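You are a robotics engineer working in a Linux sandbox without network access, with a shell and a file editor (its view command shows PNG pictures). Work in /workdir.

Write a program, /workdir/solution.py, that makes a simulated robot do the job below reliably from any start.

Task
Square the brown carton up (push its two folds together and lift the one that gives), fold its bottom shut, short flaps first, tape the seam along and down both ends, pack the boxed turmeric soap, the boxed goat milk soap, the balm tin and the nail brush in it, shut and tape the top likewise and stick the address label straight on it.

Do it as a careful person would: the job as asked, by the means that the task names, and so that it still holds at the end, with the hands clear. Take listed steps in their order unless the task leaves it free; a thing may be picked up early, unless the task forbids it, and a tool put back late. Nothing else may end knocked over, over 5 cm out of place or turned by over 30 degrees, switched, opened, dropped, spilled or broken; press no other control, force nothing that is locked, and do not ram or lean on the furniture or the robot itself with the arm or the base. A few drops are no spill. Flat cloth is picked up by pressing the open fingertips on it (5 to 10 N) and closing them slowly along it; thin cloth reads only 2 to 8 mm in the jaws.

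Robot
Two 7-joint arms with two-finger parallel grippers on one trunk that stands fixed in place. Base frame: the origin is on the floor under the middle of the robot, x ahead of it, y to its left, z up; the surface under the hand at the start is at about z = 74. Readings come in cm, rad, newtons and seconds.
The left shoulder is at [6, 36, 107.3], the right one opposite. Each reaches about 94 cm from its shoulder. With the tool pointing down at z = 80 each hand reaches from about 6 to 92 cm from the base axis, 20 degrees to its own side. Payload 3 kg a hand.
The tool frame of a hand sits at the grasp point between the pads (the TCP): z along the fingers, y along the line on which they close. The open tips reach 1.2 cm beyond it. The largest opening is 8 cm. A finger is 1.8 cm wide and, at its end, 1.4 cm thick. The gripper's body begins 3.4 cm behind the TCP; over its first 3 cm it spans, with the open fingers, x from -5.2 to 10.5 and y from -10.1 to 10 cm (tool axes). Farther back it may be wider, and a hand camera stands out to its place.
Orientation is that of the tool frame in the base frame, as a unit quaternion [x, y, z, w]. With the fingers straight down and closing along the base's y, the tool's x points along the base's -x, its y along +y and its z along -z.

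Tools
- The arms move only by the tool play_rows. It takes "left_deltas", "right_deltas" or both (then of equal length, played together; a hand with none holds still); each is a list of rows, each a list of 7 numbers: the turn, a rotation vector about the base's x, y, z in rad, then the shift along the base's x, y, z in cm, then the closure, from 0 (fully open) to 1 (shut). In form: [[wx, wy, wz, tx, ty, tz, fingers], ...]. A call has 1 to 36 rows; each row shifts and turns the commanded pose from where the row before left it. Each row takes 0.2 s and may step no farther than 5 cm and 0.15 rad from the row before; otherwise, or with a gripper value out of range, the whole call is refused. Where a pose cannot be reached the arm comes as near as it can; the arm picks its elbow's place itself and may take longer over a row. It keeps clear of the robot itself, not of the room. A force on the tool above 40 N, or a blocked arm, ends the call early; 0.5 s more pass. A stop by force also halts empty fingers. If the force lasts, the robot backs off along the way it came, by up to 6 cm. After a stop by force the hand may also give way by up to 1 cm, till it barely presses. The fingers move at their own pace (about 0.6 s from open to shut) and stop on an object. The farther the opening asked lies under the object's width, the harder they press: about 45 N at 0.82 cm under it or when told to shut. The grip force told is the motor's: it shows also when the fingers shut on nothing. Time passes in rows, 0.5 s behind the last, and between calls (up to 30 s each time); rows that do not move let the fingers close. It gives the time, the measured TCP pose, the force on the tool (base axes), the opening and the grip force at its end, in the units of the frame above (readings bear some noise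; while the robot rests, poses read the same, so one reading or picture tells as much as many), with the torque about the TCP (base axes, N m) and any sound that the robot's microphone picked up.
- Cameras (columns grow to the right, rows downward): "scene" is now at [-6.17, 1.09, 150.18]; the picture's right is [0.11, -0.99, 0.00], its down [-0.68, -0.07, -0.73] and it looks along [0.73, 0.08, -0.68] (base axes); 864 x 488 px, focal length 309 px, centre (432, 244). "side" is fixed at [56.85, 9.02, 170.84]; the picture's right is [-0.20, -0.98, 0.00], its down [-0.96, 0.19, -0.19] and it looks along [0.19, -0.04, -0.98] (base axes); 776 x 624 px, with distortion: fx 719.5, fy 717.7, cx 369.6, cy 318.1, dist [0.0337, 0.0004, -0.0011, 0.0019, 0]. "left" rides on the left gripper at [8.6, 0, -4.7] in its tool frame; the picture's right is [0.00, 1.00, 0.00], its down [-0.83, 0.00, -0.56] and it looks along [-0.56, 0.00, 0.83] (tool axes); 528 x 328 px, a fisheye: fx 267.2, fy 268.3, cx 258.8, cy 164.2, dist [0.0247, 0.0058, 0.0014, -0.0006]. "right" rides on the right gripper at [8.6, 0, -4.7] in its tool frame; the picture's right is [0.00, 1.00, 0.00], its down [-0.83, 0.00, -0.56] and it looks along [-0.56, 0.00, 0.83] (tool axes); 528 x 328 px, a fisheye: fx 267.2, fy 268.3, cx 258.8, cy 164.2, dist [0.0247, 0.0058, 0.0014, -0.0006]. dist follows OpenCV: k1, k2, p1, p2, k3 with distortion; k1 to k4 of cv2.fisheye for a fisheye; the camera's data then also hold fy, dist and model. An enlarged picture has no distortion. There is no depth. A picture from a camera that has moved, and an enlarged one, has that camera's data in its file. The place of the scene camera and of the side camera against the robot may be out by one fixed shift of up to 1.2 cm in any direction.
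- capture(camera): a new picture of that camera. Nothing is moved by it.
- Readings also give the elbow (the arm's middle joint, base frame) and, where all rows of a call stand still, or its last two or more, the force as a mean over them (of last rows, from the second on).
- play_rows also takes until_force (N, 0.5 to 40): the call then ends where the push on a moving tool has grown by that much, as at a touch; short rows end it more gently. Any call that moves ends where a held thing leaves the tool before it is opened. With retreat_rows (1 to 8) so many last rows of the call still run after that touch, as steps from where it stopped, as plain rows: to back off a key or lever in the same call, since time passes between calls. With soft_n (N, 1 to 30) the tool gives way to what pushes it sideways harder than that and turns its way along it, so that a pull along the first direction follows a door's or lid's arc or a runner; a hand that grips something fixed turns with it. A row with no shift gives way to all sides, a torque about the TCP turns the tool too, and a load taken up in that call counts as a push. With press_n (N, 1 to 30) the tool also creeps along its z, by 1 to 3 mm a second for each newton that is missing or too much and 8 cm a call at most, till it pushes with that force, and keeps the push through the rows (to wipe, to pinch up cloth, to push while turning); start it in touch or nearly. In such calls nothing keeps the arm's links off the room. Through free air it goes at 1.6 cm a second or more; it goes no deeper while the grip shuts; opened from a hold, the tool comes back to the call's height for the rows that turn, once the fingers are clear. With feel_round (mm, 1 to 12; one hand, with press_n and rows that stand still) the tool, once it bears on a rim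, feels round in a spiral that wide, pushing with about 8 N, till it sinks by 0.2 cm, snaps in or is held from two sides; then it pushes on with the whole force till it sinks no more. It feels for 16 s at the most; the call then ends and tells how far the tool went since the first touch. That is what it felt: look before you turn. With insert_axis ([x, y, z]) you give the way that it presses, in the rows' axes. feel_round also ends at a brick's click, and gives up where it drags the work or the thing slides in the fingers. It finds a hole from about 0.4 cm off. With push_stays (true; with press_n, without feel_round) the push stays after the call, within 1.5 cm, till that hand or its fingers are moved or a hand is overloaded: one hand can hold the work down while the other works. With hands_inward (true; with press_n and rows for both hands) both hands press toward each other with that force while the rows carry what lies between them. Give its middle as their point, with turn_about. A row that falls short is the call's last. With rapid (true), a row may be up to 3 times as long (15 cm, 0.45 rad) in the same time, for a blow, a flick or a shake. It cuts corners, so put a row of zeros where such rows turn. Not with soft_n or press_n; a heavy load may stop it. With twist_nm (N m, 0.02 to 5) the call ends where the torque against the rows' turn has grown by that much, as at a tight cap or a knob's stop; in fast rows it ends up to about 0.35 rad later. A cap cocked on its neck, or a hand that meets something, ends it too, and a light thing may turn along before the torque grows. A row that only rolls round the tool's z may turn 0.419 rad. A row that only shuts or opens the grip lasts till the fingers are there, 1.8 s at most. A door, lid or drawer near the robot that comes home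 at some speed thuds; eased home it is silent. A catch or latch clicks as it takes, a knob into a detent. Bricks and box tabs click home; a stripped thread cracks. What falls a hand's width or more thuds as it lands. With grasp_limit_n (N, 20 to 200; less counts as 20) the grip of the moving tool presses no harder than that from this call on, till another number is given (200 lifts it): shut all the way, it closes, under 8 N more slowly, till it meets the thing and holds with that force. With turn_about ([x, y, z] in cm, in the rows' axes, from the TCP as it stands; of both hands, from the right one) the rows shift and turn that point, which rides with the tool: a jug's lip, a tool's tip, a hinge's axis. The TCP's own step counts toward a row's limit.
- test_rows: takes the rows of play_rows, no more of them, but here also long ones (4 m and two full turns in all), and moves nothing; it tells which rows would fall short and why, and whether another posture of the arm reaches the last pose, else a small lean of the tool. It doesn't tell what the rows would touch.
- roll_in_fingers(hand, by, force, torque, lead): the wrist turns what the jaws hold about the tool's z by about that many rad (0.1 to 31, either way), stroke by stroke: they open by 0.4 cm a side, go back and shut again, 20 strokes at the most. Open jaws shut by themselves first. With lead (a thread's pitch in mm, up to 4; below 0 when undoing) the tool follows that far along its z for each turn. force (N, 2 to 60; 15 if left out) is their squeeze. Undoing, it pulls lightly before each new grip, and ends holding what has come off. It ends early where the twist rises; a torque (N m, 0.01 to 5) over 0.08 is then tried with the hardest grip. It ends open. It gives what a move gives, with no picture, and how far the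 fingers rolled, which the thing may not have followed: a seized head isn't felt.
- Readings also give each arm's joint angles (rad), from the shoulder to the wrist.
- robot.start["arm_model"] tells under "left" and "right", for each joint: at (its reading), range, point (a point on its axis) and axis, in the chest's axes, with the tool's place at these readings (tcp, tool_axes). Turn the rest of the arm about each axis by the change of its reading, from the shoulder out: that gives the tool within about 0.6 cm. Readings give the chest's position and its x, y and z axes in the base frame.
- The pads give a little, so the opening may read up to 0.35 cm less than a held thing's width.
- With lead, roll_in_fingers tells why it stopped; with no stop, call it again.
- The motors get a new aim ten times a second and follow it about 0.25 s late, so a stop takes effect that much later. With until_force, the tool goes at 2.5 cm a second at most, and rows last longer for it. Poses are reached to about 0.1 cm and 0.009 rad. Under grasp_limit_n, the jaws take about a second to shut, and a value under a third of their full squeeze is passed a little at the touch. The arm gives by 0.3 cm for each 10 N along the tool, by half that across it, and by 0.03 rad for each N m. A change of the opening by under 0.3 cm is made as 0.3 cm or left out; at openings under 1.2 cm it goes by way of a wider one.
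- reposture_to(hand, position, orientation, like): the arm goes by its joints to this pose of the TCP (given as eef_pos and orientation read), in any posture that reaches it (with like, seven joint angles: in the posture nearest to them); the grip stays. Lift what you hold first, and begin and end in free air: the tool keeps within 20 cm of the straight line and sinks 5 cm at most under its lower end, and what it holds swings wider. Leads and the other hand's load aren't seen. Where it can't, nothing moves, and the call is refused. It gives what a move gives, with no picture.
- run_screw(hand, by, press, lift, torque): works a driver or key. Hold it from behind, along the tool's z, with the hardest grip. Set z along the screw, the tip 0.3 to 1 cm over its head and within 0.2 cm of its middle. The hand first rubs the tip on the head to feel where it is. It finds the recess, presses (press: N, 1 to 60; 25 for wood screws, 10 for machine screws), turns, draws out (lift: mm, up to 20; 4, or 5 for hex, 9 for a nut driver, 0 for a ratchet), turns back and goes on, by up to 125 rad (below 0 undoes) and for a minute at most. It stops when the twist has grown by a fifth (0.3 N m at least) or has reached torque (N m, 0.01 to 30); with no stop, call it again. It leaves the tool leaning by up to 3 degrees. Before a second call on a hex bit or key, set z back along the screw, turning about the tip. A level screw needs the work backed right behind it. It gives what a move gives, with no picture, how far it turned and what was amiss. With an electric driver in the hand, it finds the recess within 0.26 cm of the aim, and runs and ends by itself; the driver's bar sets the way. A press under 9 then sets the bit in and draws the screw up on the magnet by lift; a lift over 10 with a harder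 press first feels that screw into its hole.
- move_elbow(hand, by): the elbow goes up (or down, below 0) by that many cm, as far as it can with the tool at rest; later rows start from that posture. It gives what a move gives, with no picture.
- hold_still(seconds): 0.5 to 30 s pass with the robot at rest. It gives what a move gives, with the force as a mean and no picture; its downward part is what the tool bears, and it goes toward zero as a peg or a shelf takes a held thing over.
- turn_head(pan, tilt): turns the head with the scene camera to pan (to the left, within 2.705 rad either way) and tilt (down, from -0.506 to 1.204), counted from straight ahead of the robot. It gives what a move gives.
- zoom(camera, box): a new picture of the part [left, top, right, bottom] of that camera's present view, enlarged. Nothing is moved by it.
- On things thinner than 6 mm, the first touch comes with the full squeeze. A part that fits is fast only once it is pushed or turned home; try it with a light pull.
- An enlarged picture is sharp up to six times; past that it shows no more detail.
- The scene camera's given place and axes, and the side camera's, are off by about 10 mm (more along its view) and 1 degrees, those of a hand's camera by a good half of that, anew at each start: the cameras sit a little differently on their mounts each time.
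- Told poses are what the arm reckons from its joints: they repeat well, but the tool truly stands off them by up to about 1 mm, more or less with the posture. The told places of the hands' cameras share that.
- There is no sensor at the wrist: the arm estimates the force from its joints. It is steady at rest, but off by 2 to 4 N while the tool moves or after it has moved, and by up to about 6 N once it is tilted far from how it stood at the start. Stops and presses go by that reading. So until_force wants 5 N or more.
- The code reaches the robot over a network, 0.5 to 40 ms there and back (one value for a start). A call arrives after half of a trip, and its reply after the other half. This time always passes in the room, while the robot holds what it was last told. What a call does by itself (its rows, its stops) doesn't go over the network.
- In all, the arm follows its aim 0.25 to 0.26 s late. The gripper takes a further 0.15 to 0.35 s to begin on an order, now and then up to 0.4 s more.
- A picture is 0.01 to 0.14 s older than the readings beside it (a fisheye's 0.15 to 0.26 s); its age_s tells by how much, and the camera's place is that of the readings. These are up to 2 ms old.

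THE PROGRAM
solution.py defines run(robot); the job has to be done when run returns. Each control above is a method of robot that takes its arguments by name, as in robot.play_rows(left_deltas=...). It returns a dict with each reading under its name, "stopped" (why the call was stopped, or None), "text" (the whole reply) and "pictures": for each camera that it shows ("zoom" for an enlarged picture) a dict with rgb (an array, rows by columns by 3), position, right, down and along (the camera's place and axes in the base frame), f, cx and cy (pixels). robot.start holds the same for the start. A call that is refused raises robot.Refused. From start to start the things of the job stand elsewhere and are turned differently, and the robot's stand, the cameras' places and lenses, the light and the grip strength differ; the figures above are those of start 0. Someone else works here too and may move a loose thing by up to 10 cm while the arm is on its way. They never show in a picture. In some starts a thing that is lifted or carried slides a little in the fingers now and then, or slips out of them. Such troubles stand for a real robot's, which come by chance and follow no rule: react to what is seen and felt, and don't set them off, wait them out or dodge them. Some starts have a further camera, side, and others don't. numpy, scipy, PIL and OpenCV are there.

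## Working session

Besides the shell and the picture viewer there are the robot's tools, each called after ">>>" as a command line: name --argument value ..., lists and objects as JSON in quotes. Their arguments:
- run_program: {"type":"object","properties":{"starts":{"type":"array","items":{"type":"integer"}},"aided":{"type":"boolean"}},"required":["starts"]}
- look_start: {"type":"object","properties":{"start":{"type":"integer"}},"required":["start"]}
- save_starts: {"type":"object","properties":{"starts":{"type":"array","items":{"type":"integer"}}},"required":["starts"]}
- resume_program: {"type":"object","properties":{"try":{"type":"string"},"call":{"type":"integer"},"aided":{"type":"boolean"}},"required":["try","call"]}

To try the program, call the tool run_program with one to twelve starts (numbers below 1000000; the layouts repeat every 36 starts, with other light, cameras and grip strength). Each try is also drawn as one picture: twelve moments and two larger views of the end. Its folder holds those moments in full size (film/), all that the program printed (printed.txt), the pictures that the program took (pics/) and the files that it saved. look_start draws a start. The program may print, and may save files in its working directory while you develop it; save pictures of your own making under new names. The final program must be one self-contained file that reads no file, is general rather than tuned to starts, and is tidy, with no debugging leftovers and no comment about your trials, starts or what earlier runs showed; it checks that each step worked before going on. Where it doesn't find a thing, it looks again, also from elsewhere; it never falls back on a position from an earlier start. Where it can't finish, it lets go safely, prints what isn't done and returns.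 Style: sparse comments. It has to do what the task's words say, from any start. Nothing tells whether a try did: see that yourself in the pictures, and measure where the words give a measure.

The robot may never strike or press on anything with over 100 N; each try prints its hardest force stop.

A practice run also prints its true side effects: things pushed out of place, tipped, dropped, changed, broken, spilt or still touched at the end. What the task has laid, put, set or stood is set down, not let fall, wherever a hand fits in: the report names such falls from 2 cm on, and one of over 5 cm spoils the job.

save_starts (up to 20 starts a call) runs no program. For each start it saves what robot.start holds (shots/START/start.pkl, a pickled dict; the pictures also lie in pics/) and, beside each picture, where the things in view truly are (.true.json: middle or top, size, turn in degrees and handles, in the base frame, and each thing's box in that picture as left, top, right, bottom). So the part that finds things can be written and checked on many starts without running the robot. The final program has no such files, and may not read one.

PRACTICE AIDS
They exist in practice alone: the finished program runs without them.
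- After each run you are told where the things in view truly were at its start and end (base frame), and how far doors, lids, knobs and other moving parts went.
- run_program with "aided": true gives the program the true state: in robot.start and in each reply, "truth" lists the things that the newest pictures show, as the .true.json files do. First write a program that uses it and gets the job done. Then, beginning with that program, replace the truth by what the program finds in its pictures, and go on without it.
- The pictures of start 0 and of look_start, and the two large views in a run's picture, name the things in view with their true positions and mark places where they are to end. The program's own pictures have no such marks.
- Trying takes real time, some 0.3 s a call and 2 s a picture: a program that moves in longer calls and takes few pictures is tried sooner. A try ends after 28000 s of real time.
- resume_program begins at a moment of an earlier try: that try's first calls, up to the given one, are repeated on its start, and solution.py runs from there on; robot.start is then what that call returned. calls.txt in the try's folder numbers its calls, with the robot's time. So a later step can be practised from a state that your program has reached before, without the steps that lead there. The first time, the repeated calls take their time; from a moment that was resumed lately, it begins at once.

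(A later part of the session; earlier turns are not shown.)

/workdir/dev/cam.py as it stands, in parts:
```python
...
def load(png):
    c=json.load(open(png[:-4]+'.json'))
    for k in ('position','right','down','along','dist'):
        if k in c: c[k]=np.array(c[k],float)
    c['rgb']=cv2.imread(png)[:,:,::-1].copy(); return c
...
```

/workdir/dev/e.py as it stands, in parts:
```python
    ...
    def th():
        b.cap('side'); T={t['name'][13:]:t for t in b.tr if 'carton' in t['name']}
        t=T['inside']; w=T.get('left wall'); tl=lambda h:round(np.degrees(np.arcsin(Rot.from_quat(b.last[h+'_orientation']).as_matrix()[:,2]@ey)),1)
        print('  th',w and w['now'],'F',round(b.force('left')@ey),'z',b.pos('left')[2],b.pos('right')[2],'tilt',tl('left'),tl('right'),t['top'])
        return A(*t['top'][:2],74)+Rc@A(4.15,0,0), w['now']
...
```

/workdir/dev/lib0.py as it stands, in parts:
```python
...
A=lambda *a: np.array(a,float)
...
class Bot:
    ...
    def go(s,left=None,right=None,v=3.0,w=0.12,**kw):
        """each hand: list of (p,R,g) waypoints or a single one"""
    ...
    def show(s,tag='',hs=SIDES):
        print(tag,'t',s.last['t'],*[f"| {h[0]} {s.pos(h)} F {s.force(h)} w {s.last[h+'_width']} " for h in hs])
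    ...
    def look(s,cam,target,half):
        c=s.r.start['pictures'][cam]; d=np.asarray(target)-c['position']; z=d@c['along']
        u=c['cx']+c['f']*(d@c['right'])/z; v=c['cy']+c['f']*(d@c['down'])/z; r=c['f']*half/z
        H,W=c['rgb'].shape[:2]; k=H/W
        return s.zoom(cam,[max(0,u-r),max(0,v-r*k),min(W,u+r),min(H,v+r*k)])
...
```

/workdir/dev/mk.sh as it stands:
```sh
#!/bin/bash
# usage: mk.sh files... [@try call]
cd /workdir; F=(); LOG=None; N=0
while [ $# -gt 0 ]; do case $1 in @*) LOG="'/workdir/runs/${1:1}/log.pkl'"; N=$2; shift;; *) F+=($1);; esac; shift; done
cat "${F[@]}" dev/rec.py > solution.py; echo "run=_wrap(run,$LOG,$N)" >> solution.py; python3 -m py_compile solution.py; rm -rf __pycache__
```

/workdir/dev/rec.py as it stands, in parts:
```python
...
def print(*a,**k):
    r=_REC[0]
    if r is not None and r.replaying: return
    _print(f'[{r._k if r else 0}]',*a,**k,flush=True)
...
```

>>> resume_program --try "011_start26" --call 9 --aided true

```text
start 26: the program ran to its end; ended at 22 s after 9 calls; force stops 0; side effects: order carton is still touched; order carton right is still touched; order carton left is still touched; picture: runs/014_start26/film.png
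truly, at the start (base frame, cm): brown carton middle [68.6, -0.9, 74.2], turned -103.0 degrees; boxed turmeric soap middle [62.9, 23.7, 75.8], turned -96.0 degrees; brown carton inside top [64.5, 0.1, 81.8], turned -103.0 degrees; boxed goat milk soap middle [64.6, 35.6, 75.8], turned -91.0 degrees; balm tin middle [72.7, 21.8, 75.8], turned -98.0 degrees; nail brush middle [74.8, 33.6, 75.9], turned -104.0 degrees; address label middle [88.2, 23.1, 81.5], turned -93.0 degrees; brown carton back bottom flap middle [56.7, -13.5, 75.1], turned to 0.0 degrees (shut 90.0, open 0.0); brown carton front bottom flap middle [60.2, 1.1, 74.2], turned to 0.0 degrees (shut 90.0, open 0.0); brown carton right bottom flap middle [56.3, -17.0, 74.4], turned to -0.0 degrees (shut 90.0, open 0.0); brown carton left bottom flap middle [61.4, 4.4, 74.8], turned to 0.0 degrees (shut 90.0, open 0.0); brown carton back wall middle [65.1, -15.5, 75.1], turned to 178.0 degrees (shut 90.0, open 0.0); brown carton left wall middle [69.4, 2.5, 74.8], turned to 2.0 degrees (shut 90.0, open 0.0); brown carton back top flap middle [73.5, -17.5, 75.1], turned to 0.0 degrees (shut 90.0, open 0.0); goods mat middle [68.9, 28.9, 74.2], turned -98.0 degrees; brown carton front top flap middle [77.0, -2.9, 74.2], turned to 0.0 degrees (shut 90.0, open 0.0)
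truly, at the end (base frame, cm): boxed turmeric soap middle [62.9, 23.7, 75.8], turned -96.0 degrees; brown carton inside top [63.1, 1.0, 81.8], turned -103.0 degrees; boxed goat milk soap middle [64.6, 35.6, 75.8], turned -91.0 degrees; balm tin middle [72.7, 21.8, 75.8], turned -98.0 degrees; nail brush middle [74.8, 33.6, 75.9], turned -104.0 degrees; address label middle [88.2, 23.1, 81.5], turned -93.0 degrees; brown carton left wall middle [68.0, 3.5, 75.5], turned to 7.5 degrees (shut 90.0, open 0.0); brown carton left bottom flap middle [59.9, 5.4, 75.5], turned to -0.0 degrees (shut 90.0, open 0.0); brown carton right bottom flap middle [55.0, -16.1, 75.2], turned to -0.0 degrees (shut 90.0, open 0.0); brown carton left top flap middle [76.0, 1.7, 75.5], turned to -0.0 degrees (shut 90.0, open 0.0); brown carton back wall middle [63.8, -14.5, 76.5], turned to 172.5 degrees (shut 90.0, open 0.0); brown carton front bottom flap middle [58.8, 1.9, 74.2], turned to 0.0 degrees (shut 90.0, open 0.0); brown carton back bottom flap middle [55.4, -12.5, 76.5], turned to -0.0 degrees (shut 90.0, open 0.0); brown carton back top flap middle [72.3, -16.4, 76.5], turned to -0.0 degrees (shut 90.0, open 0.0); brown carton front top flap middle [75.6, -1.9, 74.2], turned to 0.0 degrees (shut 90.0, open 0.0); goods mat middle [68.9, 28.9, 74.2], turned -98.0 degrees
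truly, parts that move: brown carton back bottom flap turns from 90 (shut) to 0 (open) degrees: 0 at the start, 0 to 0 on the way, -0 at the end; brown carton front bottom flap turns from 90 (shut) to 0 (open) degrees: 0 at the start, 0 to 0 on the way, 0 at the end; brown carton right bottom flap turns from 90 (shut) to 0 (open) degrees: -0 at the start, -0 to -0 on the way, -0 at the end; brown carton left bottom flap turns from 90 (shut) to 0 (open) degrees: 0 at the start, 0 to 0 on the way, -0 at the end; brown carton back wall turns from 90 (shut) to 0 (open) degrees: 178 at the start, 172.5 to 178 on the way, 172.5 at the end; brown carton left wall turns from 90 (shut) to 0 (open) degrees: 2 at the start, 2 to 7.5 on the way, 7.5 at the end; brown carton back top flap turns from 90 (shut) to 0 (open) degrees: 0 at the start, 0 to 0 on the way, -0 at the end; brown carton front top flap turns from 90 (shut) to 0 (open) degrees: 0 at the start, 0 to 0 on the way, 0 at the end
[9]  t 15.6 | l [69.54 11.76 75.46] F [ 0.   1.8 -0.3] w 4.8  | r [ 60.66 -27.05  75.29] F [-0.3  1.   0.8] w 4.78 
[10] variant 8 74.0 15 74.4 right
[11]   th 2.0 F 2 z 75.45 76.18 tilt -9.9 0.1 [62.8, 0.9, 81.8]
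[14]   th 2.0 F 25 z 75.37 75.43 tilt -7.3 14.0 [63.0, 1.0, 81.9]
[16]   th 2.0 F 25 z 75.37 76.76 tilt -7.3 14.1 [63.1, 1.2, 82.3]
[18]   th 7.5 F 30 z 75.37 76.8 tilt -7.2 14.0 [63.1, 1.0, 81.8]
```

```bash
cd /workdir; cp dev/e.py dev/e_sq.py; cat >> dev/e.py <<'E'
    # release squeeze, follow arc
    b.go(left=(pl-.15*ey,),right=(b.p['right']-1.45*ey,),v=.3); C,_=th()
    Pv=C-11*ey+.35*Z
    def at(a,R=RR,r=15.0):
        t=np.radians(a); return Pv-ey*r*np.cos(t)+Z*r*np.sin(t)-.35*np.sin(t)*ey-Z*(.4+.3*np.sin(t))-R@A(.9,0,1.2)
    for a in (15,30,45):
        b.go(right=(at(a),),v=.5); b.show(a); th()
    b.go(right=(b.p['right']-3*ey,),v=.5); th()
    b.last=robot.hold_still(seconds=3); th()
    b.look('scene',C+5*Z-8*ey,30)
E
dev/mk.sh dev/lib0.py dev/e.py @014_start26 18
```

```text
(no output)
```

>>> resume_program --try "014_start26" --call 18 --aided true

```text
start 26: the program ran to its end; ended at 35 s after 13 calls; force stops 0; side effects: none; picture: runs/015_start26/film.png
truly, at the start (base frame, cm): brown carton middle [68.6, -0.9, 74.2], turned -103.0 degrees; boxed turmeric soap middle [62.9, 23.7, 75.8], turned -96.0 degrees; brown carton inside top [64.5, 0.1, 81.8], turned -103.0 degrees; boxed goat milk soap middle [64.6, 35.6, 75.8], turned -91.0 degrees; balm tin middle [72.7, 21.8, 75.8], turned -98.0 degrees; nail brush middle [74.8, 33.6, 75.9], turned -104.0 degrees; address label middle [88.2, 23.1, 81.5], turned -93.0 degrees; brown carton back bottom flap middle [56.7, -13.5, 75.1], turned to 0.0 degrees (shut 90.0, open 0.0); brown carton front bottom flap middle [60.2, 1.1, 74.2], turned to 0.0 degrees (shut 90.0, open 0.0); brown carton right bottom flap middle [56.3, -17.0, 74.4], turned to -0.0 degrees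 (shut 90.0, open 0.0); brown carton left bottom flap middle [61.4, 4.4, 74.8], turned to 0.0 degrees (shut 90.0, open 0.0); brown carton back wall middle [65.1, -15.5, 75.1], turned to 178.0 degrees (shut 90.0, open 0.0); brown carton left wall middle [69.4, 2.5, 74.8], turned to 2.0 degrees (shut 90.0, open 0.0); brown carton back top flap middle [73.5, -17.5, 75.1], turned to 0.0 degrees (shut 90.0, open 0.0); goods mat middle [68.9, 28.9, 74.2], turned -98.0 degrees; brown carton front top flap middle [77.0, -2.9, 74.2], turned to 0.0 degrees (shut 90.0, open 0.0)
truly, at the end (base frame, cm): brown carton middle [66.9, -0.4, 74.2], turned -103.0 degrees; boxed turmeric soap middle [62.9, 23.7, 75.8], turned -96.0 degrees; brown carton inside top [62.8, 0.6, 81.8], turned -103.0 degrees; boxed goat milk soap middle [64.6, 35.6, 75.8], turned -91.0 degrees; balm tin middle [72.7, 21.8, 75.8], turned -98.0 degrees; nail brush middle [74.8, 33.6, 75.9], turned -104.0 degrees; address label middle [88.2, 23.1, 81.5], turned -93.0 degrees; brown carton left wall middle [67.7, 3.1, 75.7], turned to 8.5 degrees (shut 90.0, open 0.0); brown carton left bottom flap middle [59.7, 5.0, 75.7], turned to -0.0 degrees (shut 90.0, open 0.0); brown carton left top flap middle [75.8, 1.3, 75.7], turned to -0.0 degrees (shut 90.0, open 0.0); brown carton back wall middle [63.6, -14.8, 76.8], turned to 171.5 degrees (shut 90.0, open 0.0); brown carton right bottom flap middle [54.7, -16.5, 75.3], turned to -0.1 degrees (shut 90.0, open 0.0); brown carton front bottom flap middle [58.5, 1.5, 74.2], turned to -0.0 degrees (shut 90.0, open 0.0); brown carton front top flap middle [75.3, -2.3, 74.2], turned to -0.0 degrees (shut 90.0, open 0.0); brown carton back bottom flap middle [55.2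, -12.9, 76.8], turned to -0.0 degrees (shut 90.0, open 0.0); brown carton back top flap middle [72.0, -16.8, 76.8], turned to -0.0 degrees (shut 90.0, open 0.0)
truly, parts that move: brown carton back bottom flap turns from 90 (shut) to 0 (open) degrees: 0 at the start, 0 to 0 on the way, -0 at the end; brown carton front bottom flap turns from 90 (shut) to 0 (open) degrees: 0 at the start, 0 to 0 on the way, -0 at the end; brown carton right bottom flap turns from 90 (shut) to 0 (open) degrees: -0 at the start, -0.1 to -0 on the way, -0.1 at the end; brown carton left bottom flap turns from 90 (shut) to 0 (open) degrees: 0 at the start, 0 to 0 on the way, -0 at the end; brown carton back wall turns from 90 (shut) to 0 (open) degrees: 178 at the start, 138.8 to 178 on the way, 171.5 at the end; brown carton left wall turns from 90 (shut) to 0 (open) degrees: 2 at the start, 2 to 41.2 on the way, 8.5 at the end; brown carton back top flap turns from 90 (shut) to 0 (open) degrees: 0 at the start, 0 to 0 on the way, -0 at the end; brown carton front top flap turns from 90 (shut) to 0 (open) degrees: 0 at the start, 0 to 0 on the way, -0 at the end
[18]   th 7.5 F 30 z 75.37 76.8 tilt -7.2 14.0 [63.1, 1.0, 81.8]
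[20]   th 6.1 F 4 z 75.34 76.77 tilt -8.0 14.5 [62.9, 0.9, 81.9]
[21] 15 t 25.4 | l [69.46 11.77 75.34] F [ 1.3  5.1 -1.5] w 4.8  | r [ 60.96 -26.23  78.61] F [-1.8 -4.3  0.3] w 4.8 
[22]   th 6.1 F 5 z 75.34 78.61 tilt -8.0 14.4 [63.0, 1.4, 82.5]
[23] 30 t 27.6 | l [69.6  12.05 75.33] F [ 2.4  9.1 -0.7] w 4.8  | r [ 61.31 -25.02  82.2 ] F [-3.  -7.5  1.3] w 4.8 
[24]   th 20.3 F 9 z 75.33 82.2 tilt -7.8 14.4 [63.1, 1.6, 82.5]
[25] 45 t 29.8 | l [69.56 11.94 75.32] F [ 0.   9.3 -0.6] w 4.8  | r [ 61.75 -22.83  85.17] F [-2.4 -5.9  0.6] w 4.8 
[26]   th 41.2 F 9 z 75.32 85.17 tilt -8.5 14.4 [63.0, 1.1, 82.0]
[28]   th 8.5 F 1 z 75.32 85.2 tilt -8.1 14.7 [62.8, 0.6, 81.8]
[30]   th 8.5 F 1 z 75.32 85.19 tilt -8.1 14.5 [62.8, 0.6, 81.8]
```

```bash
cd /workdir; ls; ls dev runs; cat dev/lib0.py; cat dev/rec.py; cat dev/mk.sh; cat dev/e.py
```

```text
dev
pics
runs
shots
solution.py
start0
dev:
cam.py
e.py
e2.py
e_sq.py
kin.py
lib0.py
mk.sh
rec.py
s.png
sheet.py
summ.py
summ.txt
t.py

runs:
003_start0
004_start0
005_start0
006_start0
007_start0
008_start14
009_start14
010_start14
011_start26
012_start26
013_start26
014_start26
015_start26
import numpy as np, os, sys, pickle
from scipy.spatial.transform import Rotation as Rot, Slerp
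np.set_printoptions(precision=2, suppress=True, linewidth=160)
A=lambda *a: np.array(a,float)
def unit(v):
    v=np.asarray(v,float); return v/np.linalg.norm(v)
def rot(axis,deg): return Rot.from_rotvec(unit(axis)*np.radians(deg)).as_matrix()
X,Y,Z=np.eye(3)
DOWN=np.diag([-1.,1,-1])
def frame(z,y=None,x=None):
    z=unit(z)
    if y is not None:
        y=unit(np.asarray(y)-z*(z@y)); return np.column_stack([np.cross(y,z),y,z])
    x=unit(np.asarray(x)-z*(z@x)); return np.column_stack([x,np.cross(z,x),z])
SIDES=('left','right')
class Bot:
    def __init__(s,robot):
        s.r=robot; s.last=robot.start; s.p={}; s.R={}; s.g={}
        for h in SIDES:
            s.sync(h); s.g[h]=0.0 if s.last[h+'_width']>7.9 else (1.0 if s.last[h+'_gripper_force']>5 else 1-s.last[h+'_width']/8)
    def sync(s,h):
        s.p[h]=np.array(s.last[h+'_eef_pos']); s.R[h]=Rot.from_quat(s.last[h+'_orientation']).as_matrix()
    def pos(s,h): return np.array(s.last[h+'_eef_pos'])
    def force(s,h): return np.array(s.last[h+'_force'])
    def seg(s,p0,R0,p1,R1,v,w):
        rv=Rot.from_matrix(R1@R0.T).as_rotvec()
        return max(1,int(np.ceil(max(np.linalg.norm(p1-p0)/v,np.linalg.norm(rv)/w))))
    def go(s,left=None,right=None,v=3.0,w=0.12,**kw):
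        """each hand: list of (p,R,g) waypoints or a single one"""
        W={h:([x] if isinstance(x,tuple) else x) for h,x in (('left',left),('right',right)) if x is not None}
        n=max(len(x) for x in W.values())
        cur={h:(s.p[h],s.R[h],s.g[h]) for h in W}
        P={h:[] for h in W}
        for i in range(n):
            nx={}
            for h in W:
                t=W[h][min(i,len(W[h])-1)]; t=tuple(t)+(None,)*(3-len(t))
                nx[h]=tuple(cur[h][k] if t[k] is None else t[k] for k in range(3))
            m=max(s.seg(cur[h][0],cur[h][1],np.asarray(nx[h][0],float),nx[h][1],v,w) for h in W)
            for h in W:
                rv=Rot.from_matrix(nx[h][1]@cur[h][1].T).as_rotvec()
                for k in range(1,m+1):
                    P[h].append((cur[h][0]+(np.asarray(nx[h][0],float)-cur[h][0])*k/m,Rot.from_rotvec(rv*k/m).as_matrix()@cur[h][1],nx[h][2]))
                cur[h]=(np.asarray(nx[h][0],float),nx[h][1],nx[h][2])
        return s.play(P,**kw)
    def play(s,P,**kw):
        N=len(next(iter(P.values())))
        for a in range(0,N,36):
            args={}
            for h in P:
                rows=[]; p,R=s.p[h],s.R[h]
                for q,Q,g in P[h][a:a+36]:
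                    rows.append([float(x) for x in (*Rot.from_matrix(Q@R.T).as_rotvec(),*(q-p),g)]); p,R=q,Q
                args[h+'_deltas']=rows; s.p[h],s.R[h],s.g[h]=p,R,g
            s.last=s.r.play_rows(**args,**kw)
            extra=[l for l in s.last['text'].split('\n') if not l.startswith(('t:','left_','right_','chest','head','left joints','right joints','stops so'))]
            if extra: print('   >>',' | '.join(extra))
            bad=s.last['stopped'] or 'out of reach' in s.last['text']
            if bad or any(k in kw for k in ('soft_n','press_n')):
                for h in P: s.sync(h)
            if bad: return False
        return True
    def show(s,tag='',hs=SIDES):
        print(tag,'t',s.last['t'],*[f"| {h[0]} {s.pos(h)} F {s.force(h)} w {s.last[h+'_width']} " for h in hs])
    def q(s,h): return np.array(s.last[h+'_joint angles'])
    def truth(s,cam='side',key='carton'):
        s.cap(cam)
        for t in sorted(s.tr or [],key=lambda t:t['name']):
            if key in t['name']: print('    ',t['name'].replace('brown carton','C'),*[f'{k} {t[k]}' for k in ('centre','top','yaw','tilt','now') if k in t])
    def repo(s,h,p,R,like=None):
        kw={} if like is None else {'like':[float(x) for x in like]}
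        s.last=s.r.reposture_to(hand=h,position=[float(x) for x in p],orientation=[float(x) for x in Rot.from_matrix(R).as_quat()],**kw); s.sync(h)
    def look(s,cam,target,half):
        c=s.r.start['pictures'][cam]; d=np.asarray(target)-c['position']; z=d@c['along']
        u=c['cx']+c['f']*(d@c['right'])/z; v=c['cy']+c['f']*(d@c['down'])/z; r=c['f']*half/z
        H,W=c['rgb'].shape[:2]; k=H/W
        return s.zoom(cam,[max(0,u-r),max(0,v-r*k),min(W,u+r),min(H,v+r*k)])
    def zoom(s,cam,box): 
        r=s.r.zoom(camera=cam,box=[int(b) for b in box]); s.tr=r.get('truth'); return r['pictures']['zoom']
    def cap(s,cam):
        r=s.r.capture(camera=cam); s.tr=r.get('truth'); return r['pictures'][cam]
    def aim(s,target,along,dist,up=None):
        """tool pose whose camera looks along 'along' at target"""
        a=unit(along); d=unit((X if up is None else up)-a*(a@(X if up is None else up))); r=np.cross(d,a)
        Rc=np.column_stack([r,d,a]); Rt=np.column_stack([A(0,1,0),A(-.827,0,-.562),A(-.562,0,.827)])
        R=Rc@Rt.T; R=Rot.from_matrix(R).as_matrix()
        return (np.asarray(target)-a*dist-R@A(8.6,0,-4.7),R)
def wall(b,cams=('side',)):
    T={}
    for c in cams:
        b.cap(c); T.update({t['name'][13:]:t for t in b.tr if 'carton' in t['name']})
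    ab=lambda k:''.join(w[0] if w not in('back','bottom') else w[:2] for w in k.split()[:2])
    print('   ',*[f"{k}:{t.get('centre',t.get('top'))} {t.get('now',t.get('yaw'))} {t.get('tilt','')};" for k,t in T.items() if k==('' if '' in T else 'inside')],*[f"{ab(k)} {t['now']:.0f}" for k,t in sorted(T.items()) if 'now' in t])
    return T
def start_carton(robot):
    t=[t for t in robot.start['truth'] if t['name']=='brown carton inside'][0]
    Rc=rot(Z,t['yaw']+90); return A(*t['top'][:2],74)+Rc@A(4.15,0,0),Rc@X,Rc@Y
import pickle as _pk, os as _os
class _Rec:
    """dev only: logs replies; on a resume, replays the logged ones first"""
    def __init__(s,robot,log=None,n=0):
        s._r=robot; s.Refused=robot.Refused; s._old=[]; s._n=n; s._k=0; s._f=open('log.pkl','wb'); s.start=robot.start; s._warned=False
        if log:
            f=open(log,'rb')
            while True:
                try: s._old.append(_pk.load(f))
                except EOFError: break
            s.start=s._old.pop(0)
        _pk.dump(s.start,s._f)
    @property
    def replaying(s): return s._k<s._n
    def __getattr__(s,name):
        def call(**kw):
            if s._k<s._n:
                nm,okw,r=s._old.pop(0)
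                assert nm==name,('replay differs',s._k+1,nm,name)
                if not s._warned and not _same(okw,kw): _print('!! replay args differ at call',s._k+1,name); s._warned=True
            else:
                try: r=getattr(s._r,name)(**kw)
                except s.Refused as e: r=('refused',str(e))
            s._k+=1
            _pk.dump((name,kw,r),s._f); s._f.flush()
            if isinstance(r,tuple): raise s.Refused(r[1])
            return r
        return call
def _same(a,b):
    if set(a)!=set(b): return False
    for k in a:
        try:
            if np.shape(a[k])!=np.shape(b[k]) or not np.allclose(a[k],b[k],atol=2e-2): return False
        except TypeError:
            if a[k]!=b[k]: return False
    return True
_print=print
_REC=[None]
def print(*a,**k):
    r=_REC[0]
    if r is not None and r.replaying: return
    _print(f'[{r._k if r else 0}]',*a,**k,flush=True)
def _wrap(fn,log,n):
    def run(robot):
        _REC[0]=_Rec(robot,log,n); fn(_REC[0])
    return run
#!/bin/bash
# usage: mk.sh files... [@try call]
cd /workdir; F=(); LOG=None; N=0
while [ $# -gt 0 ]; do case $1 in @*) LOG="'/workdir/runs/${1:1}/log.pkl'"; N=$2; shift;; *) F+=($1);; esac; shift; done
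cat "${F[@]}" dev/rec.py > solution.py; echo "run=_wrap(run,$LOG,$N)" >> solution.py; python3 -m py_compile solution.py; rm -rf __pycache__
def run(robot):
    b=Bot(robot)
    C,ex,ey=start_carton(robot)
    M=C-7.5*ey+Z*2.3
    b.go(right=(M+8*Z,frame(-Z,y=ey),0.0),left=(A(58,25,100),DOWN))
    b.go(right=(M+.6*Z,),v=1.5)
    b.go(right=(M-.5*Z,),v=.2,until_force=5); b.show()
    C=A(64,1,74); M=C-7.5*Y; M[2]=b.p['right'][2]
    b.go(right=(M,DOWN),v=1,w=.04,press_n=5); b.show()
    b.go(right=(M+8*Z,)); T=wall(b)
    t=T['inside']; Rc=rot(Z,t['yaw']+90); C,ex,ey=A(*t['top'][:2],74)+Rc@A(4.15,0,0),Rc@X,Rc@Y
    L0=C+11*ey; Pv=C-11*ey
    RL=rot(ex,-10)@frame(-Z,x=-ey); RR=frame(-Z,x=ey)
    g=0.4
    pl=L0+ey*2.0+Z*1.5; pr=Pv-ey*(15+1.8)+Z*1.45
    b.go(left=(pl+10*Z,RL,g),right=(pr+10*Z,RR,g))
    b.go(left=[(pl+Z,),(pl+.3*Z,),(pl,)],right=[(pr+Z,),(pr+.3*Z,),(pr,)],v=1.5); b.show()
    b.go(left=(pl-1.0*ey,),v=.3); b.show()
    b.go(right=(pr+1*Z,)); b.sync('right')
    def th():
        b.cap('side'); T={t['name'][13:]:t for t in b.tr if 'carton' in t['name']}
        t=T['inside']; w=T.get('left wall'); tl=lambda h:round(np.degrees(np.arcsin(Rot.from_quat(b.last[h+'_orientation']).as_matrix()[:,2]@ey)),1)
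        print('  th',w and w['now'],'F',round(b.force('left')@ey),'z',b.pos('left')[2],b.pos('right')[2],'tilt',tl('left'),tl('right'),t['top'])
        return A(*t['top'][:2],74)+Rc@A(4.15,0,0), w['now']
    for tl,zl,tr,zr,who in ((8,74.0,15,74.4,'right'),(8,74.0,15,74.7,'left'),(3,74.0,3,74.1,'left'),(20,74.0,30,74.7,'right')):
        print('variant',tl,zl,tr,zr,who)
        C,_=th()
        RL=rot(ex,-tl)@frame(-Z,x=-ey); RR=rot(ex,tr)@frame(-Z,x=ey)
        el=C+11*ey; el[2]=zl+1.8*np.sin(np.radians(tl))+.03; er=C-26*ey; er[2]=zr
        pl=el-RL@A(.9,0,1.2); pr=er-RR@A(.9,0,1.2)
        b.go(left=[(pl+.5*ey+.5*Z,RL),(pl+.5*ey,)],right=[(pr-.5*ey+.5*Z,RR),(pr-.5*ey,)],v=1)
        b.go(left=(pl-1.3*ey,),right=(pr+1.3*ey,),v=.3); th()
        b.go(**{who:(b.p[who]+1.5*Z,)},v=.3); _,a=th()
        b.go(left=(b.p['left']-.3*ey,),right=(b.p['right']+.3*ey,),v=.3); _,a=th()
        if a>4: break
        b.go(**{who:(b.p[who]-1.5*Z,)},v=.5)
        b.go(left=(pl+.5*ey,),right=(pr-.5*ey,),v=1)
    # release squeeze, follow arc
    b.go(left=(pl-.15*ey,),right=(b.p['right']-1.45*ey,),v=.3); C,_=th()
    Pv=C-11*ey+.35*Z
    def at(a,R=RR,r=15.0):
        t=np.radians(a); return Pv-ey*r*np.cos(t)+Z*r*np.sin(t)-.35*np.sin(t)*ey-Z*(.4+.3*np.sin(t))-R@A(.9,0,1.2)
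    for a in (15,30,45):
        b.go(right=(at(a),),v=.5); b.show(a); th()
    b.go(right=(b.p['right']-3*ey,),v=.5); th()
    b.last=robot.hold_still(seconds=3); th()
    b.look('scene',C+5*Z-8*ey,30)
```

View /workdir/start0/pics/000_scene.png

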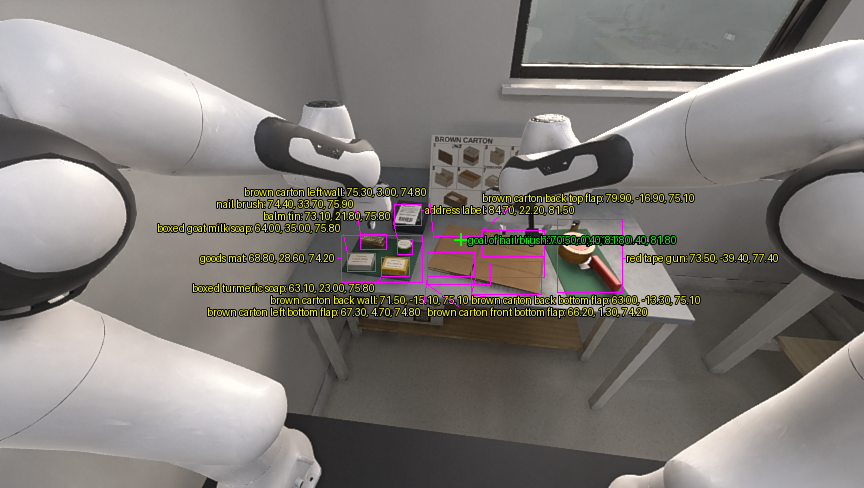

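```bash
cd /workdir; python3 - <<'E'
import json,glob
f=sorted(glob.glob('shots/26/**/*.true.json',recursive=True)); print(f)
T=json.load(open([x for x in f if 'side' in x][0]))
for t in (T if isinstance(T,list) else T['things']): print({k:v for k,v in t.items() if k!='box'})
E
cat dev/kin.py; cat dev/cam.py; cat dev/sheet.py; tail -30 runs/015_start26/printed.txt; ls runs/015_start26 runs/015_start26/film
```

```text
['shots/26/pics/000_left.true.json', 'shots/26/pics/000_right.true.json', 'shots/26/pics/000_scene.true.json', 'shots/26/pics/000_side.true.json']
{'name': 'brown carton', 'centre': [68.6, -0.9, 74.2], 'size': [22.0, 9.6, 0.4], 'yaw': -103.0, 'tilt': 0, 'foot_top_z': [74.0, 74.3]}
{'name': 'boxed turmeric soap', 'centre': [62.9, 23.7, 75.8], 'size': [8.0, 5.6, 2.6], 'yaw': -96.0, 'tilt': 0, 'foot_top_z': [74.5, 77.1]}
{'name': 'brown carton inside', 'top': [64.5, 0.1, 81.8], 'size': [20.8, 13.8], 'yaw': -103.0}
{'name': 'boxed goat milk soap', 'centre': [64.6, 35.6, 75.8], 'size': [8.0, 5.6, 2.6], 'yaw': -91.0, 'tilt': 0, 'foot_top_z': [74.5, 77.1]}
{'name': 'balm tin', 'centre': [72.7, 21.8, 75.8], 'size': [5.4, 5.4, 2.6], 'yaw': -98.0, 'tilt': 0, 'foot_top_z': [74.5, 77.1]}
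{'name': 'nail brush', 'centre': [74.8, 33.6, 75.9], 'size': [9.2, 3.6, 2.9], 'yaw': -104.0, 'tilt': 0, 'foot_top_z': [74.5, 77.4]}
{'name': 'address label', 'centre': [88.2, 23.1, 81.5], 'size': [7.6, 11.4, 0.0], 'yaw': -93.0, 'tilt': 0, 'foot_top_z': [81.4, 81.6]}
{'name': 'brown carton back bottom flap', 'centre': [56.7, -13.5, 75.1], 'handles': [[53.0, -16.3, 75.1]], 'moves': 'turns', 'axis': [-0.23, -0.97, 0.0], 'pivot': [60.4, -14.4, 75.1], 'now': 0.0, 'shut_open': [90.0, 0.0]}
{'name': 'brown carton front bottom flap', 'centre': [60.2, 1.1, 74.2], 'handles': [[58.1, 5.2, 74.2]], 'moves': 'turns', 'axis': [0.23, 0.97, 0.0], 'pivot': [63.9, 0.2, 74.2], 'now': 0.0, 'shut_open': [90.0, 0.0]}
{'name': 'brown carton right bottom flap', 'centre': [56.3, -17.0, 74.4], 'handles': [[53.9, -14.0, 74.4]], 'moves': 'turns', 'axis': [0.23, 0.97, -0.03], 'pivot': [60.0, -17.9, 74.4], 'now': -0.0, 'shut_open': [90.0, 0.0]}
{'name': 'brown carton left bottom flap', 'centre': [61.4, 4.4, 74.8], 'handles': [[57.9, 2.8, 74.9]], 'moves': 'turns', 'axis': [-0.23, -0.97, 0.03], 'pivot': [65.1, 3.5, 74.8], 'now': 0.0, 'shut_open': [90.0, 0.0]}
{'name': 'brown carton back wall', 'centre': [65.1, -15.5, 75.1], 'moves': 'turns', 'axis': [-0.97, 0.23, 0.0], 'pivot': [62.6, -26.2, 74.9], 'now': 178.0, 'shut_open': [90.0, 0.0]}
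{'name': 'brown carton left wall', 'centre': [69.4, 2.5, 74.8], 'moves': 'turns', 'axis': [-0.97, 0.23, 0.0], 'pivot': [67.7, -4.8, 74.9], 'now': 2.0, 'shut_open': [90.0, 0.0]}
{'name': 'brown carton back top flap', 'centre': [73.5, -17.5, 75.1], 'handles': [[76.4, -18.2, 75.1]], 'moves': 'turns', 'axis': [0.23, 0.97, 0.0], 'pivot': [69.8, -16.6, 75.1], 'now': 0.0, 'shut_open': [90.0, 0.0]}
{'name': 'goods mat', 'centre': [68.9, 28.9, 74.2], 'size': [24.0, 19.0, 0.5], 'yaw': -98.0, 'tilt': 0, 'foot_top_z': [74.0, 74.5]}
{'name': 'brown carton front top flap', 'centre': [77.0, -2.9, 74.2], 'handles': [[79.9, -3.6, 74.2]], 'moves': 'turns', 'axis': [-0.23, -0.97, 0.0], 'pivot': [73.3, -2.0, 74.2], 'now': 0.0, 'shut_open': [90.0, 0.0]}
import numpy as np, pickle
from scipy.spatial.transform import Rotation as Rot
def rv2m(v):
    t=np.sqrt(v@v)
    if t<1e-12: return np.eye(3)
    k=v/t; K=np.array([[0,-k[2],k[1]],[k[2],0,-k[0]],[-k[1],k[0],0]])
    return np.eye(3)+np.sin(t)*K+(1-np.cos(t))*K@K
def m2rv(R):
    v=np.array([R[2,1]-R[1,2],R[0,2]-R[2,0],R[1,0]-R[0,1]])/2; s=np.sqrt(v@v); c=(np.trace(R)-1)/2
    if s<1e-6: return v if c>0 else Rot.from_matrix(R).as_rotvec()
    return v/s*np.arctan2(s,c)
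class Arm:
    def __init__(s,m,chest=(0,0,107.3)):
        s.at=np.array(m['at']); s.lim=np.array(m['range']); s.pt=np.array(m['point'])+chest
        s.ax=np.array(m['axis']); s.ax/=np.linalg.norm(s.ax,axis=1)[:,None]
        s.tcp=np.array(m['tcp'])+chest; s.R0=Rot.from_matrix(np.array(m['tool_axes']).T).as_matrix()
    def fk(s,q):
        R=np.eye(3); t=np.zeros(3); P=np.zeros((7,3)); Ax=np.zeros((7,3))
        for i in range(7):
            P[i]=R@s.pt[i]+t; Ax[i]=R@s.ax[i]
            Q=rv2m(s.ax[i]*(q[i]-s.at[i])); t=R@(s.pt[i]-Q@s.pt[i])+t; R=R@Q
        return R@s.tcp+t,R@s.R0,P,Ax
    def ik(s,p,R,q,n=60,null=0.0,pref=None):
        q=np.array(q,float); mid=s.lim.mean(1); half=(s.lim[:,1]-s.lim[:,0])/2
        for it in range(n):
            t,Q,P,Ax=s.fk(q)
            e=np.r_[(p-t)/30,m2rv(R@Q.T)]
            J=np.vstack([np.cross(Ax,t-P).T/30,Ax.T])
            en=np.linalg.norm(e)
            if en<3e-4 and (null==0 or it>n*0.6): break
            Ji=J.T@np.linalg.inv(J@J.T+(1e-3+0.02*min(en,1)**2)*np.eye(6))
            dq=Ji@e
            if null and it<n*0.6:
                u=(q-mid)/half; g=-u**5*2 if pref is None else pref-q
                dq+=null*(g-Ji@(J@g))
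            dq*=min(1,0.4/max(np.abs(dq).max(),1e-9))
            q=np.clip(q+dq,s.lim[:,0],s.lim[:,1])
        t,Q,P,Ax=s.fk(q)
        return q,np.linalg.norm(p-t)+30*np.linalg.norm(m2rv(R@Q.T))
    def margin(s,q):
        m=np.minimum(q-s.lim[:,0],s.lim[:,1]-q); m[3]=min(q[3]-0.467,s.lim[3,1]-q[3]); return m
def arms(st=None):
    if st is None: st=pickle.load(open('/workdir/shots/0/start.pkl','rb'))
    return {h:Arm(st['arm_model'][h]) for h in ('left','right')}
import numpy as np, cv2, json, pickle
def load(png):
    c=json.load(open(png[:-4]+'.json'))
    for k in ('position','right','down','along','dist'):
        if k in c: c[k]=np.array(c[k],float)
    c['rgb']=cv2.imread(png)[:,:,::-1].copy(); return c
def logs(name):
    f=open(f'/workdir/runs/{name}/log.pkl','rb'); L=[]
    while True:
        try: L.append(pickle.load(f))
        except EOFError: return L
def project(c,P):
    d=np.asarray(P,float)-c['position']; z=np.maximum(d@c['along'],1e-3); x=d@c['right']/z; y=d@c['down']/z
    if c.get('model')=='fisheye':
        r=np.maximum(np.hypot(x,y),1e-9); t=np.arctan(r); k=c['dist']; t2=t*t
        s=t*(1+t2*(k[0]+t2*(k[1]+t2*(k[2]+t2*k[3]))))/r; x,y=x*s,y*s
    elif 'dist' in c:
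        k=c['dist']; r2=x*x+y*y; s=1+r2*(k[0]+r2*(k[1]+r2*k[4]))
        x,y=x*s+2*k[2]*x*y+k[3]*(r2+2*x*x),y*s+k[2]*(r2+2*y*y)+2*k[3]*x*y
    return np.stack([c['cx']+c['f']*x,c['cy']+c.get('fy',c['f'])*y],-1)
def ray(c,u,v):
    d=c['along']+c['right']*(u-c['cx'])/c['f']+c['down']*(v-c['cy'])/c['f']; return d/np.linalg.norm(d)
def hit(c,u,v,z):
    d=ray(c,u,v); return c['position']+d*(z-c['position'][2])/d[2]
def ortho(c,o,e1,e2,r1,r2,k=20,grid=True):
    """picture right=e1, up=e2, ranges r1,r2 in cm about o"""
    a=np.arange(r1[0]*k,r1[1]*k)/k; b=np.arange(r2[1]*k,r2[0]*k,-1)/k
    P=np.asarray(o,float)+a[None,:,None]*np.asarray(e1,float)+b[:,None,None]*np.asarray(e2,float)
    uv=project(c,P).astype(np.float32); im=cv2.remap(c['rgb'][:,:,::-1].copy(),uv[...,0],uv[...,1],cv2.INTER_CUBIC)
    if grid:
        g=im.copy(); st=1 if k>=25 else 2 if k>=12 else 5
        for i in range(int(np.ceil(r1[0]/st))*st,int(r1[1])+1,st):
            x=int((i-r1[0])*k); cv2.line(g,(x,0),(x,im.shape[0]),(255,255,0),1)
        for i in range(int(np.ceil(r2[0]/st))*st,int(r2[1])+1,st):
            y=int((r2[1]-i)*k); cv2.line(g,(0,y),(im.shape[1],y),(255,255,0),1)
        im=cv2.addWeighted(im,.75,g,.25,0)
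        for i in range(int(np.ceil(r1[0]/st))*st,int(r1[1])+1,st): cv2.putText(im,str(i),(int((i-r1[0])*k)-6,12),0,.38,(0,255,255),1)
        for i in range(int(np.ceil(r2[0]/st))*st,int(r2[1])+1,st): cv2.putText(im,str(i),(1,int((r2[1]-i)*k)+4),0,.38,(0,255,255),1)
    return im
import sys,cv2,numpy as np
def sheet(files,out,cols,w):
    ims=[]
    for f in files:
        im=cv2.imread(f)
        if im is None: continue
        h=int(im.shape[0]*w/im.shape[1]); im=cv2.resize(im,(w,h),interpolation=cv2.INTER_AREA if w<im.shape[1] else cv2.INTER_CUBIC)
        cv2.putText(im,'/'.join(f.split('/')[-3:]).replace('/pics','').replace('.png',''),(3,14),0,0.45,(0,0,0),3)
        cv2.putText(im,'/'.join(f.split('/')[-3:]).replace('/pics','').replace('.png',''),(3,14),0,0.45,(0,255,255),1)
        ims.append(im)
    H=max(i.shape[0] for i in ims)
    rows=(len(ims)+cols-1)//cols
    S=np.zeros((rows*H,cols*w,3),np.uint8)
    for k,i in enumerate(ims): S[k//cols*H:k//cols*H+i.shape[0],k%cols*w:k%cols*w+w]=i
    cv2.imwrite(out,S)
if __name__=='__main__':
    sheet(sys.argv[4:],sys.argv[1],int(sys.argv[2]),int(sys.argv[3]))
[18]   th 7.5 F 30 z 75.37 76.8 tilt -7.2 14.0 [63.1, 1.0, 81.8]
[20]   th 6.1 F 4 z 75.34 76.77 tilt -8.0 14.5 [62.9, 0.9, 81.9]
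[21] 15 t 25.4 | l [69.46 11.77 75.34] F [ 1.3  5.1 -1.5] w 4.8  | r [ 60.96 -26.23  78.61] F [-1.8 -4.3  0.3] w 4.8 
[22]   th 6.1 F 5 z 75.34 78.61 tilt -8.0 14.4 [63.0, 1.4, 82.5]
[23] 30 t 27.6 | l [69.6  12.05 75.33] F [ 2.4  9.1 -0.7] w 4.8  | r [ 61.31 -25.02  82.2 ] F [-3.  -7.5  1.3] w 4.8 
[24]   th 20.3 F 9 z 75.33 82.2 tilt -7.8 14.4 [63.1, 1.6, 82.5]
[25] 45 t 29.8 | l [69.56 11.94 75.32] F [ 0.   9.3 -0.6] w 4.8  | r [ 61.75 -22.83  85.17] F [-2.4 -5.9  0.6] w 4.8 
[26]   th 41.2 F 9 z 75.32 85.17 tilt -8.5 14.4 [63.0, 1.1, 82.0]
[28]   th 8.5 F 1 z 75.32 85.2 tilt -8.1 14.7 [62.8, 0.6, 81.8]
[30]   th 8.5 F 1 z 75.32 85.19 tilt -8.1 14.5 [62.8, 0.6, 81.8]
runs/015_start26:
calls.txt
film
film.png
log.pkl
pics
printed.txt
solution.py

runs/015_start26/film:
00_14s.png
01_14s.png
02_20s.png
03_20s.png
04_20s.png
05_25s.png
06_25s.png
07_32s.png
08_32s.png
09_32s.png
10_35s.png
11_35s.png
```

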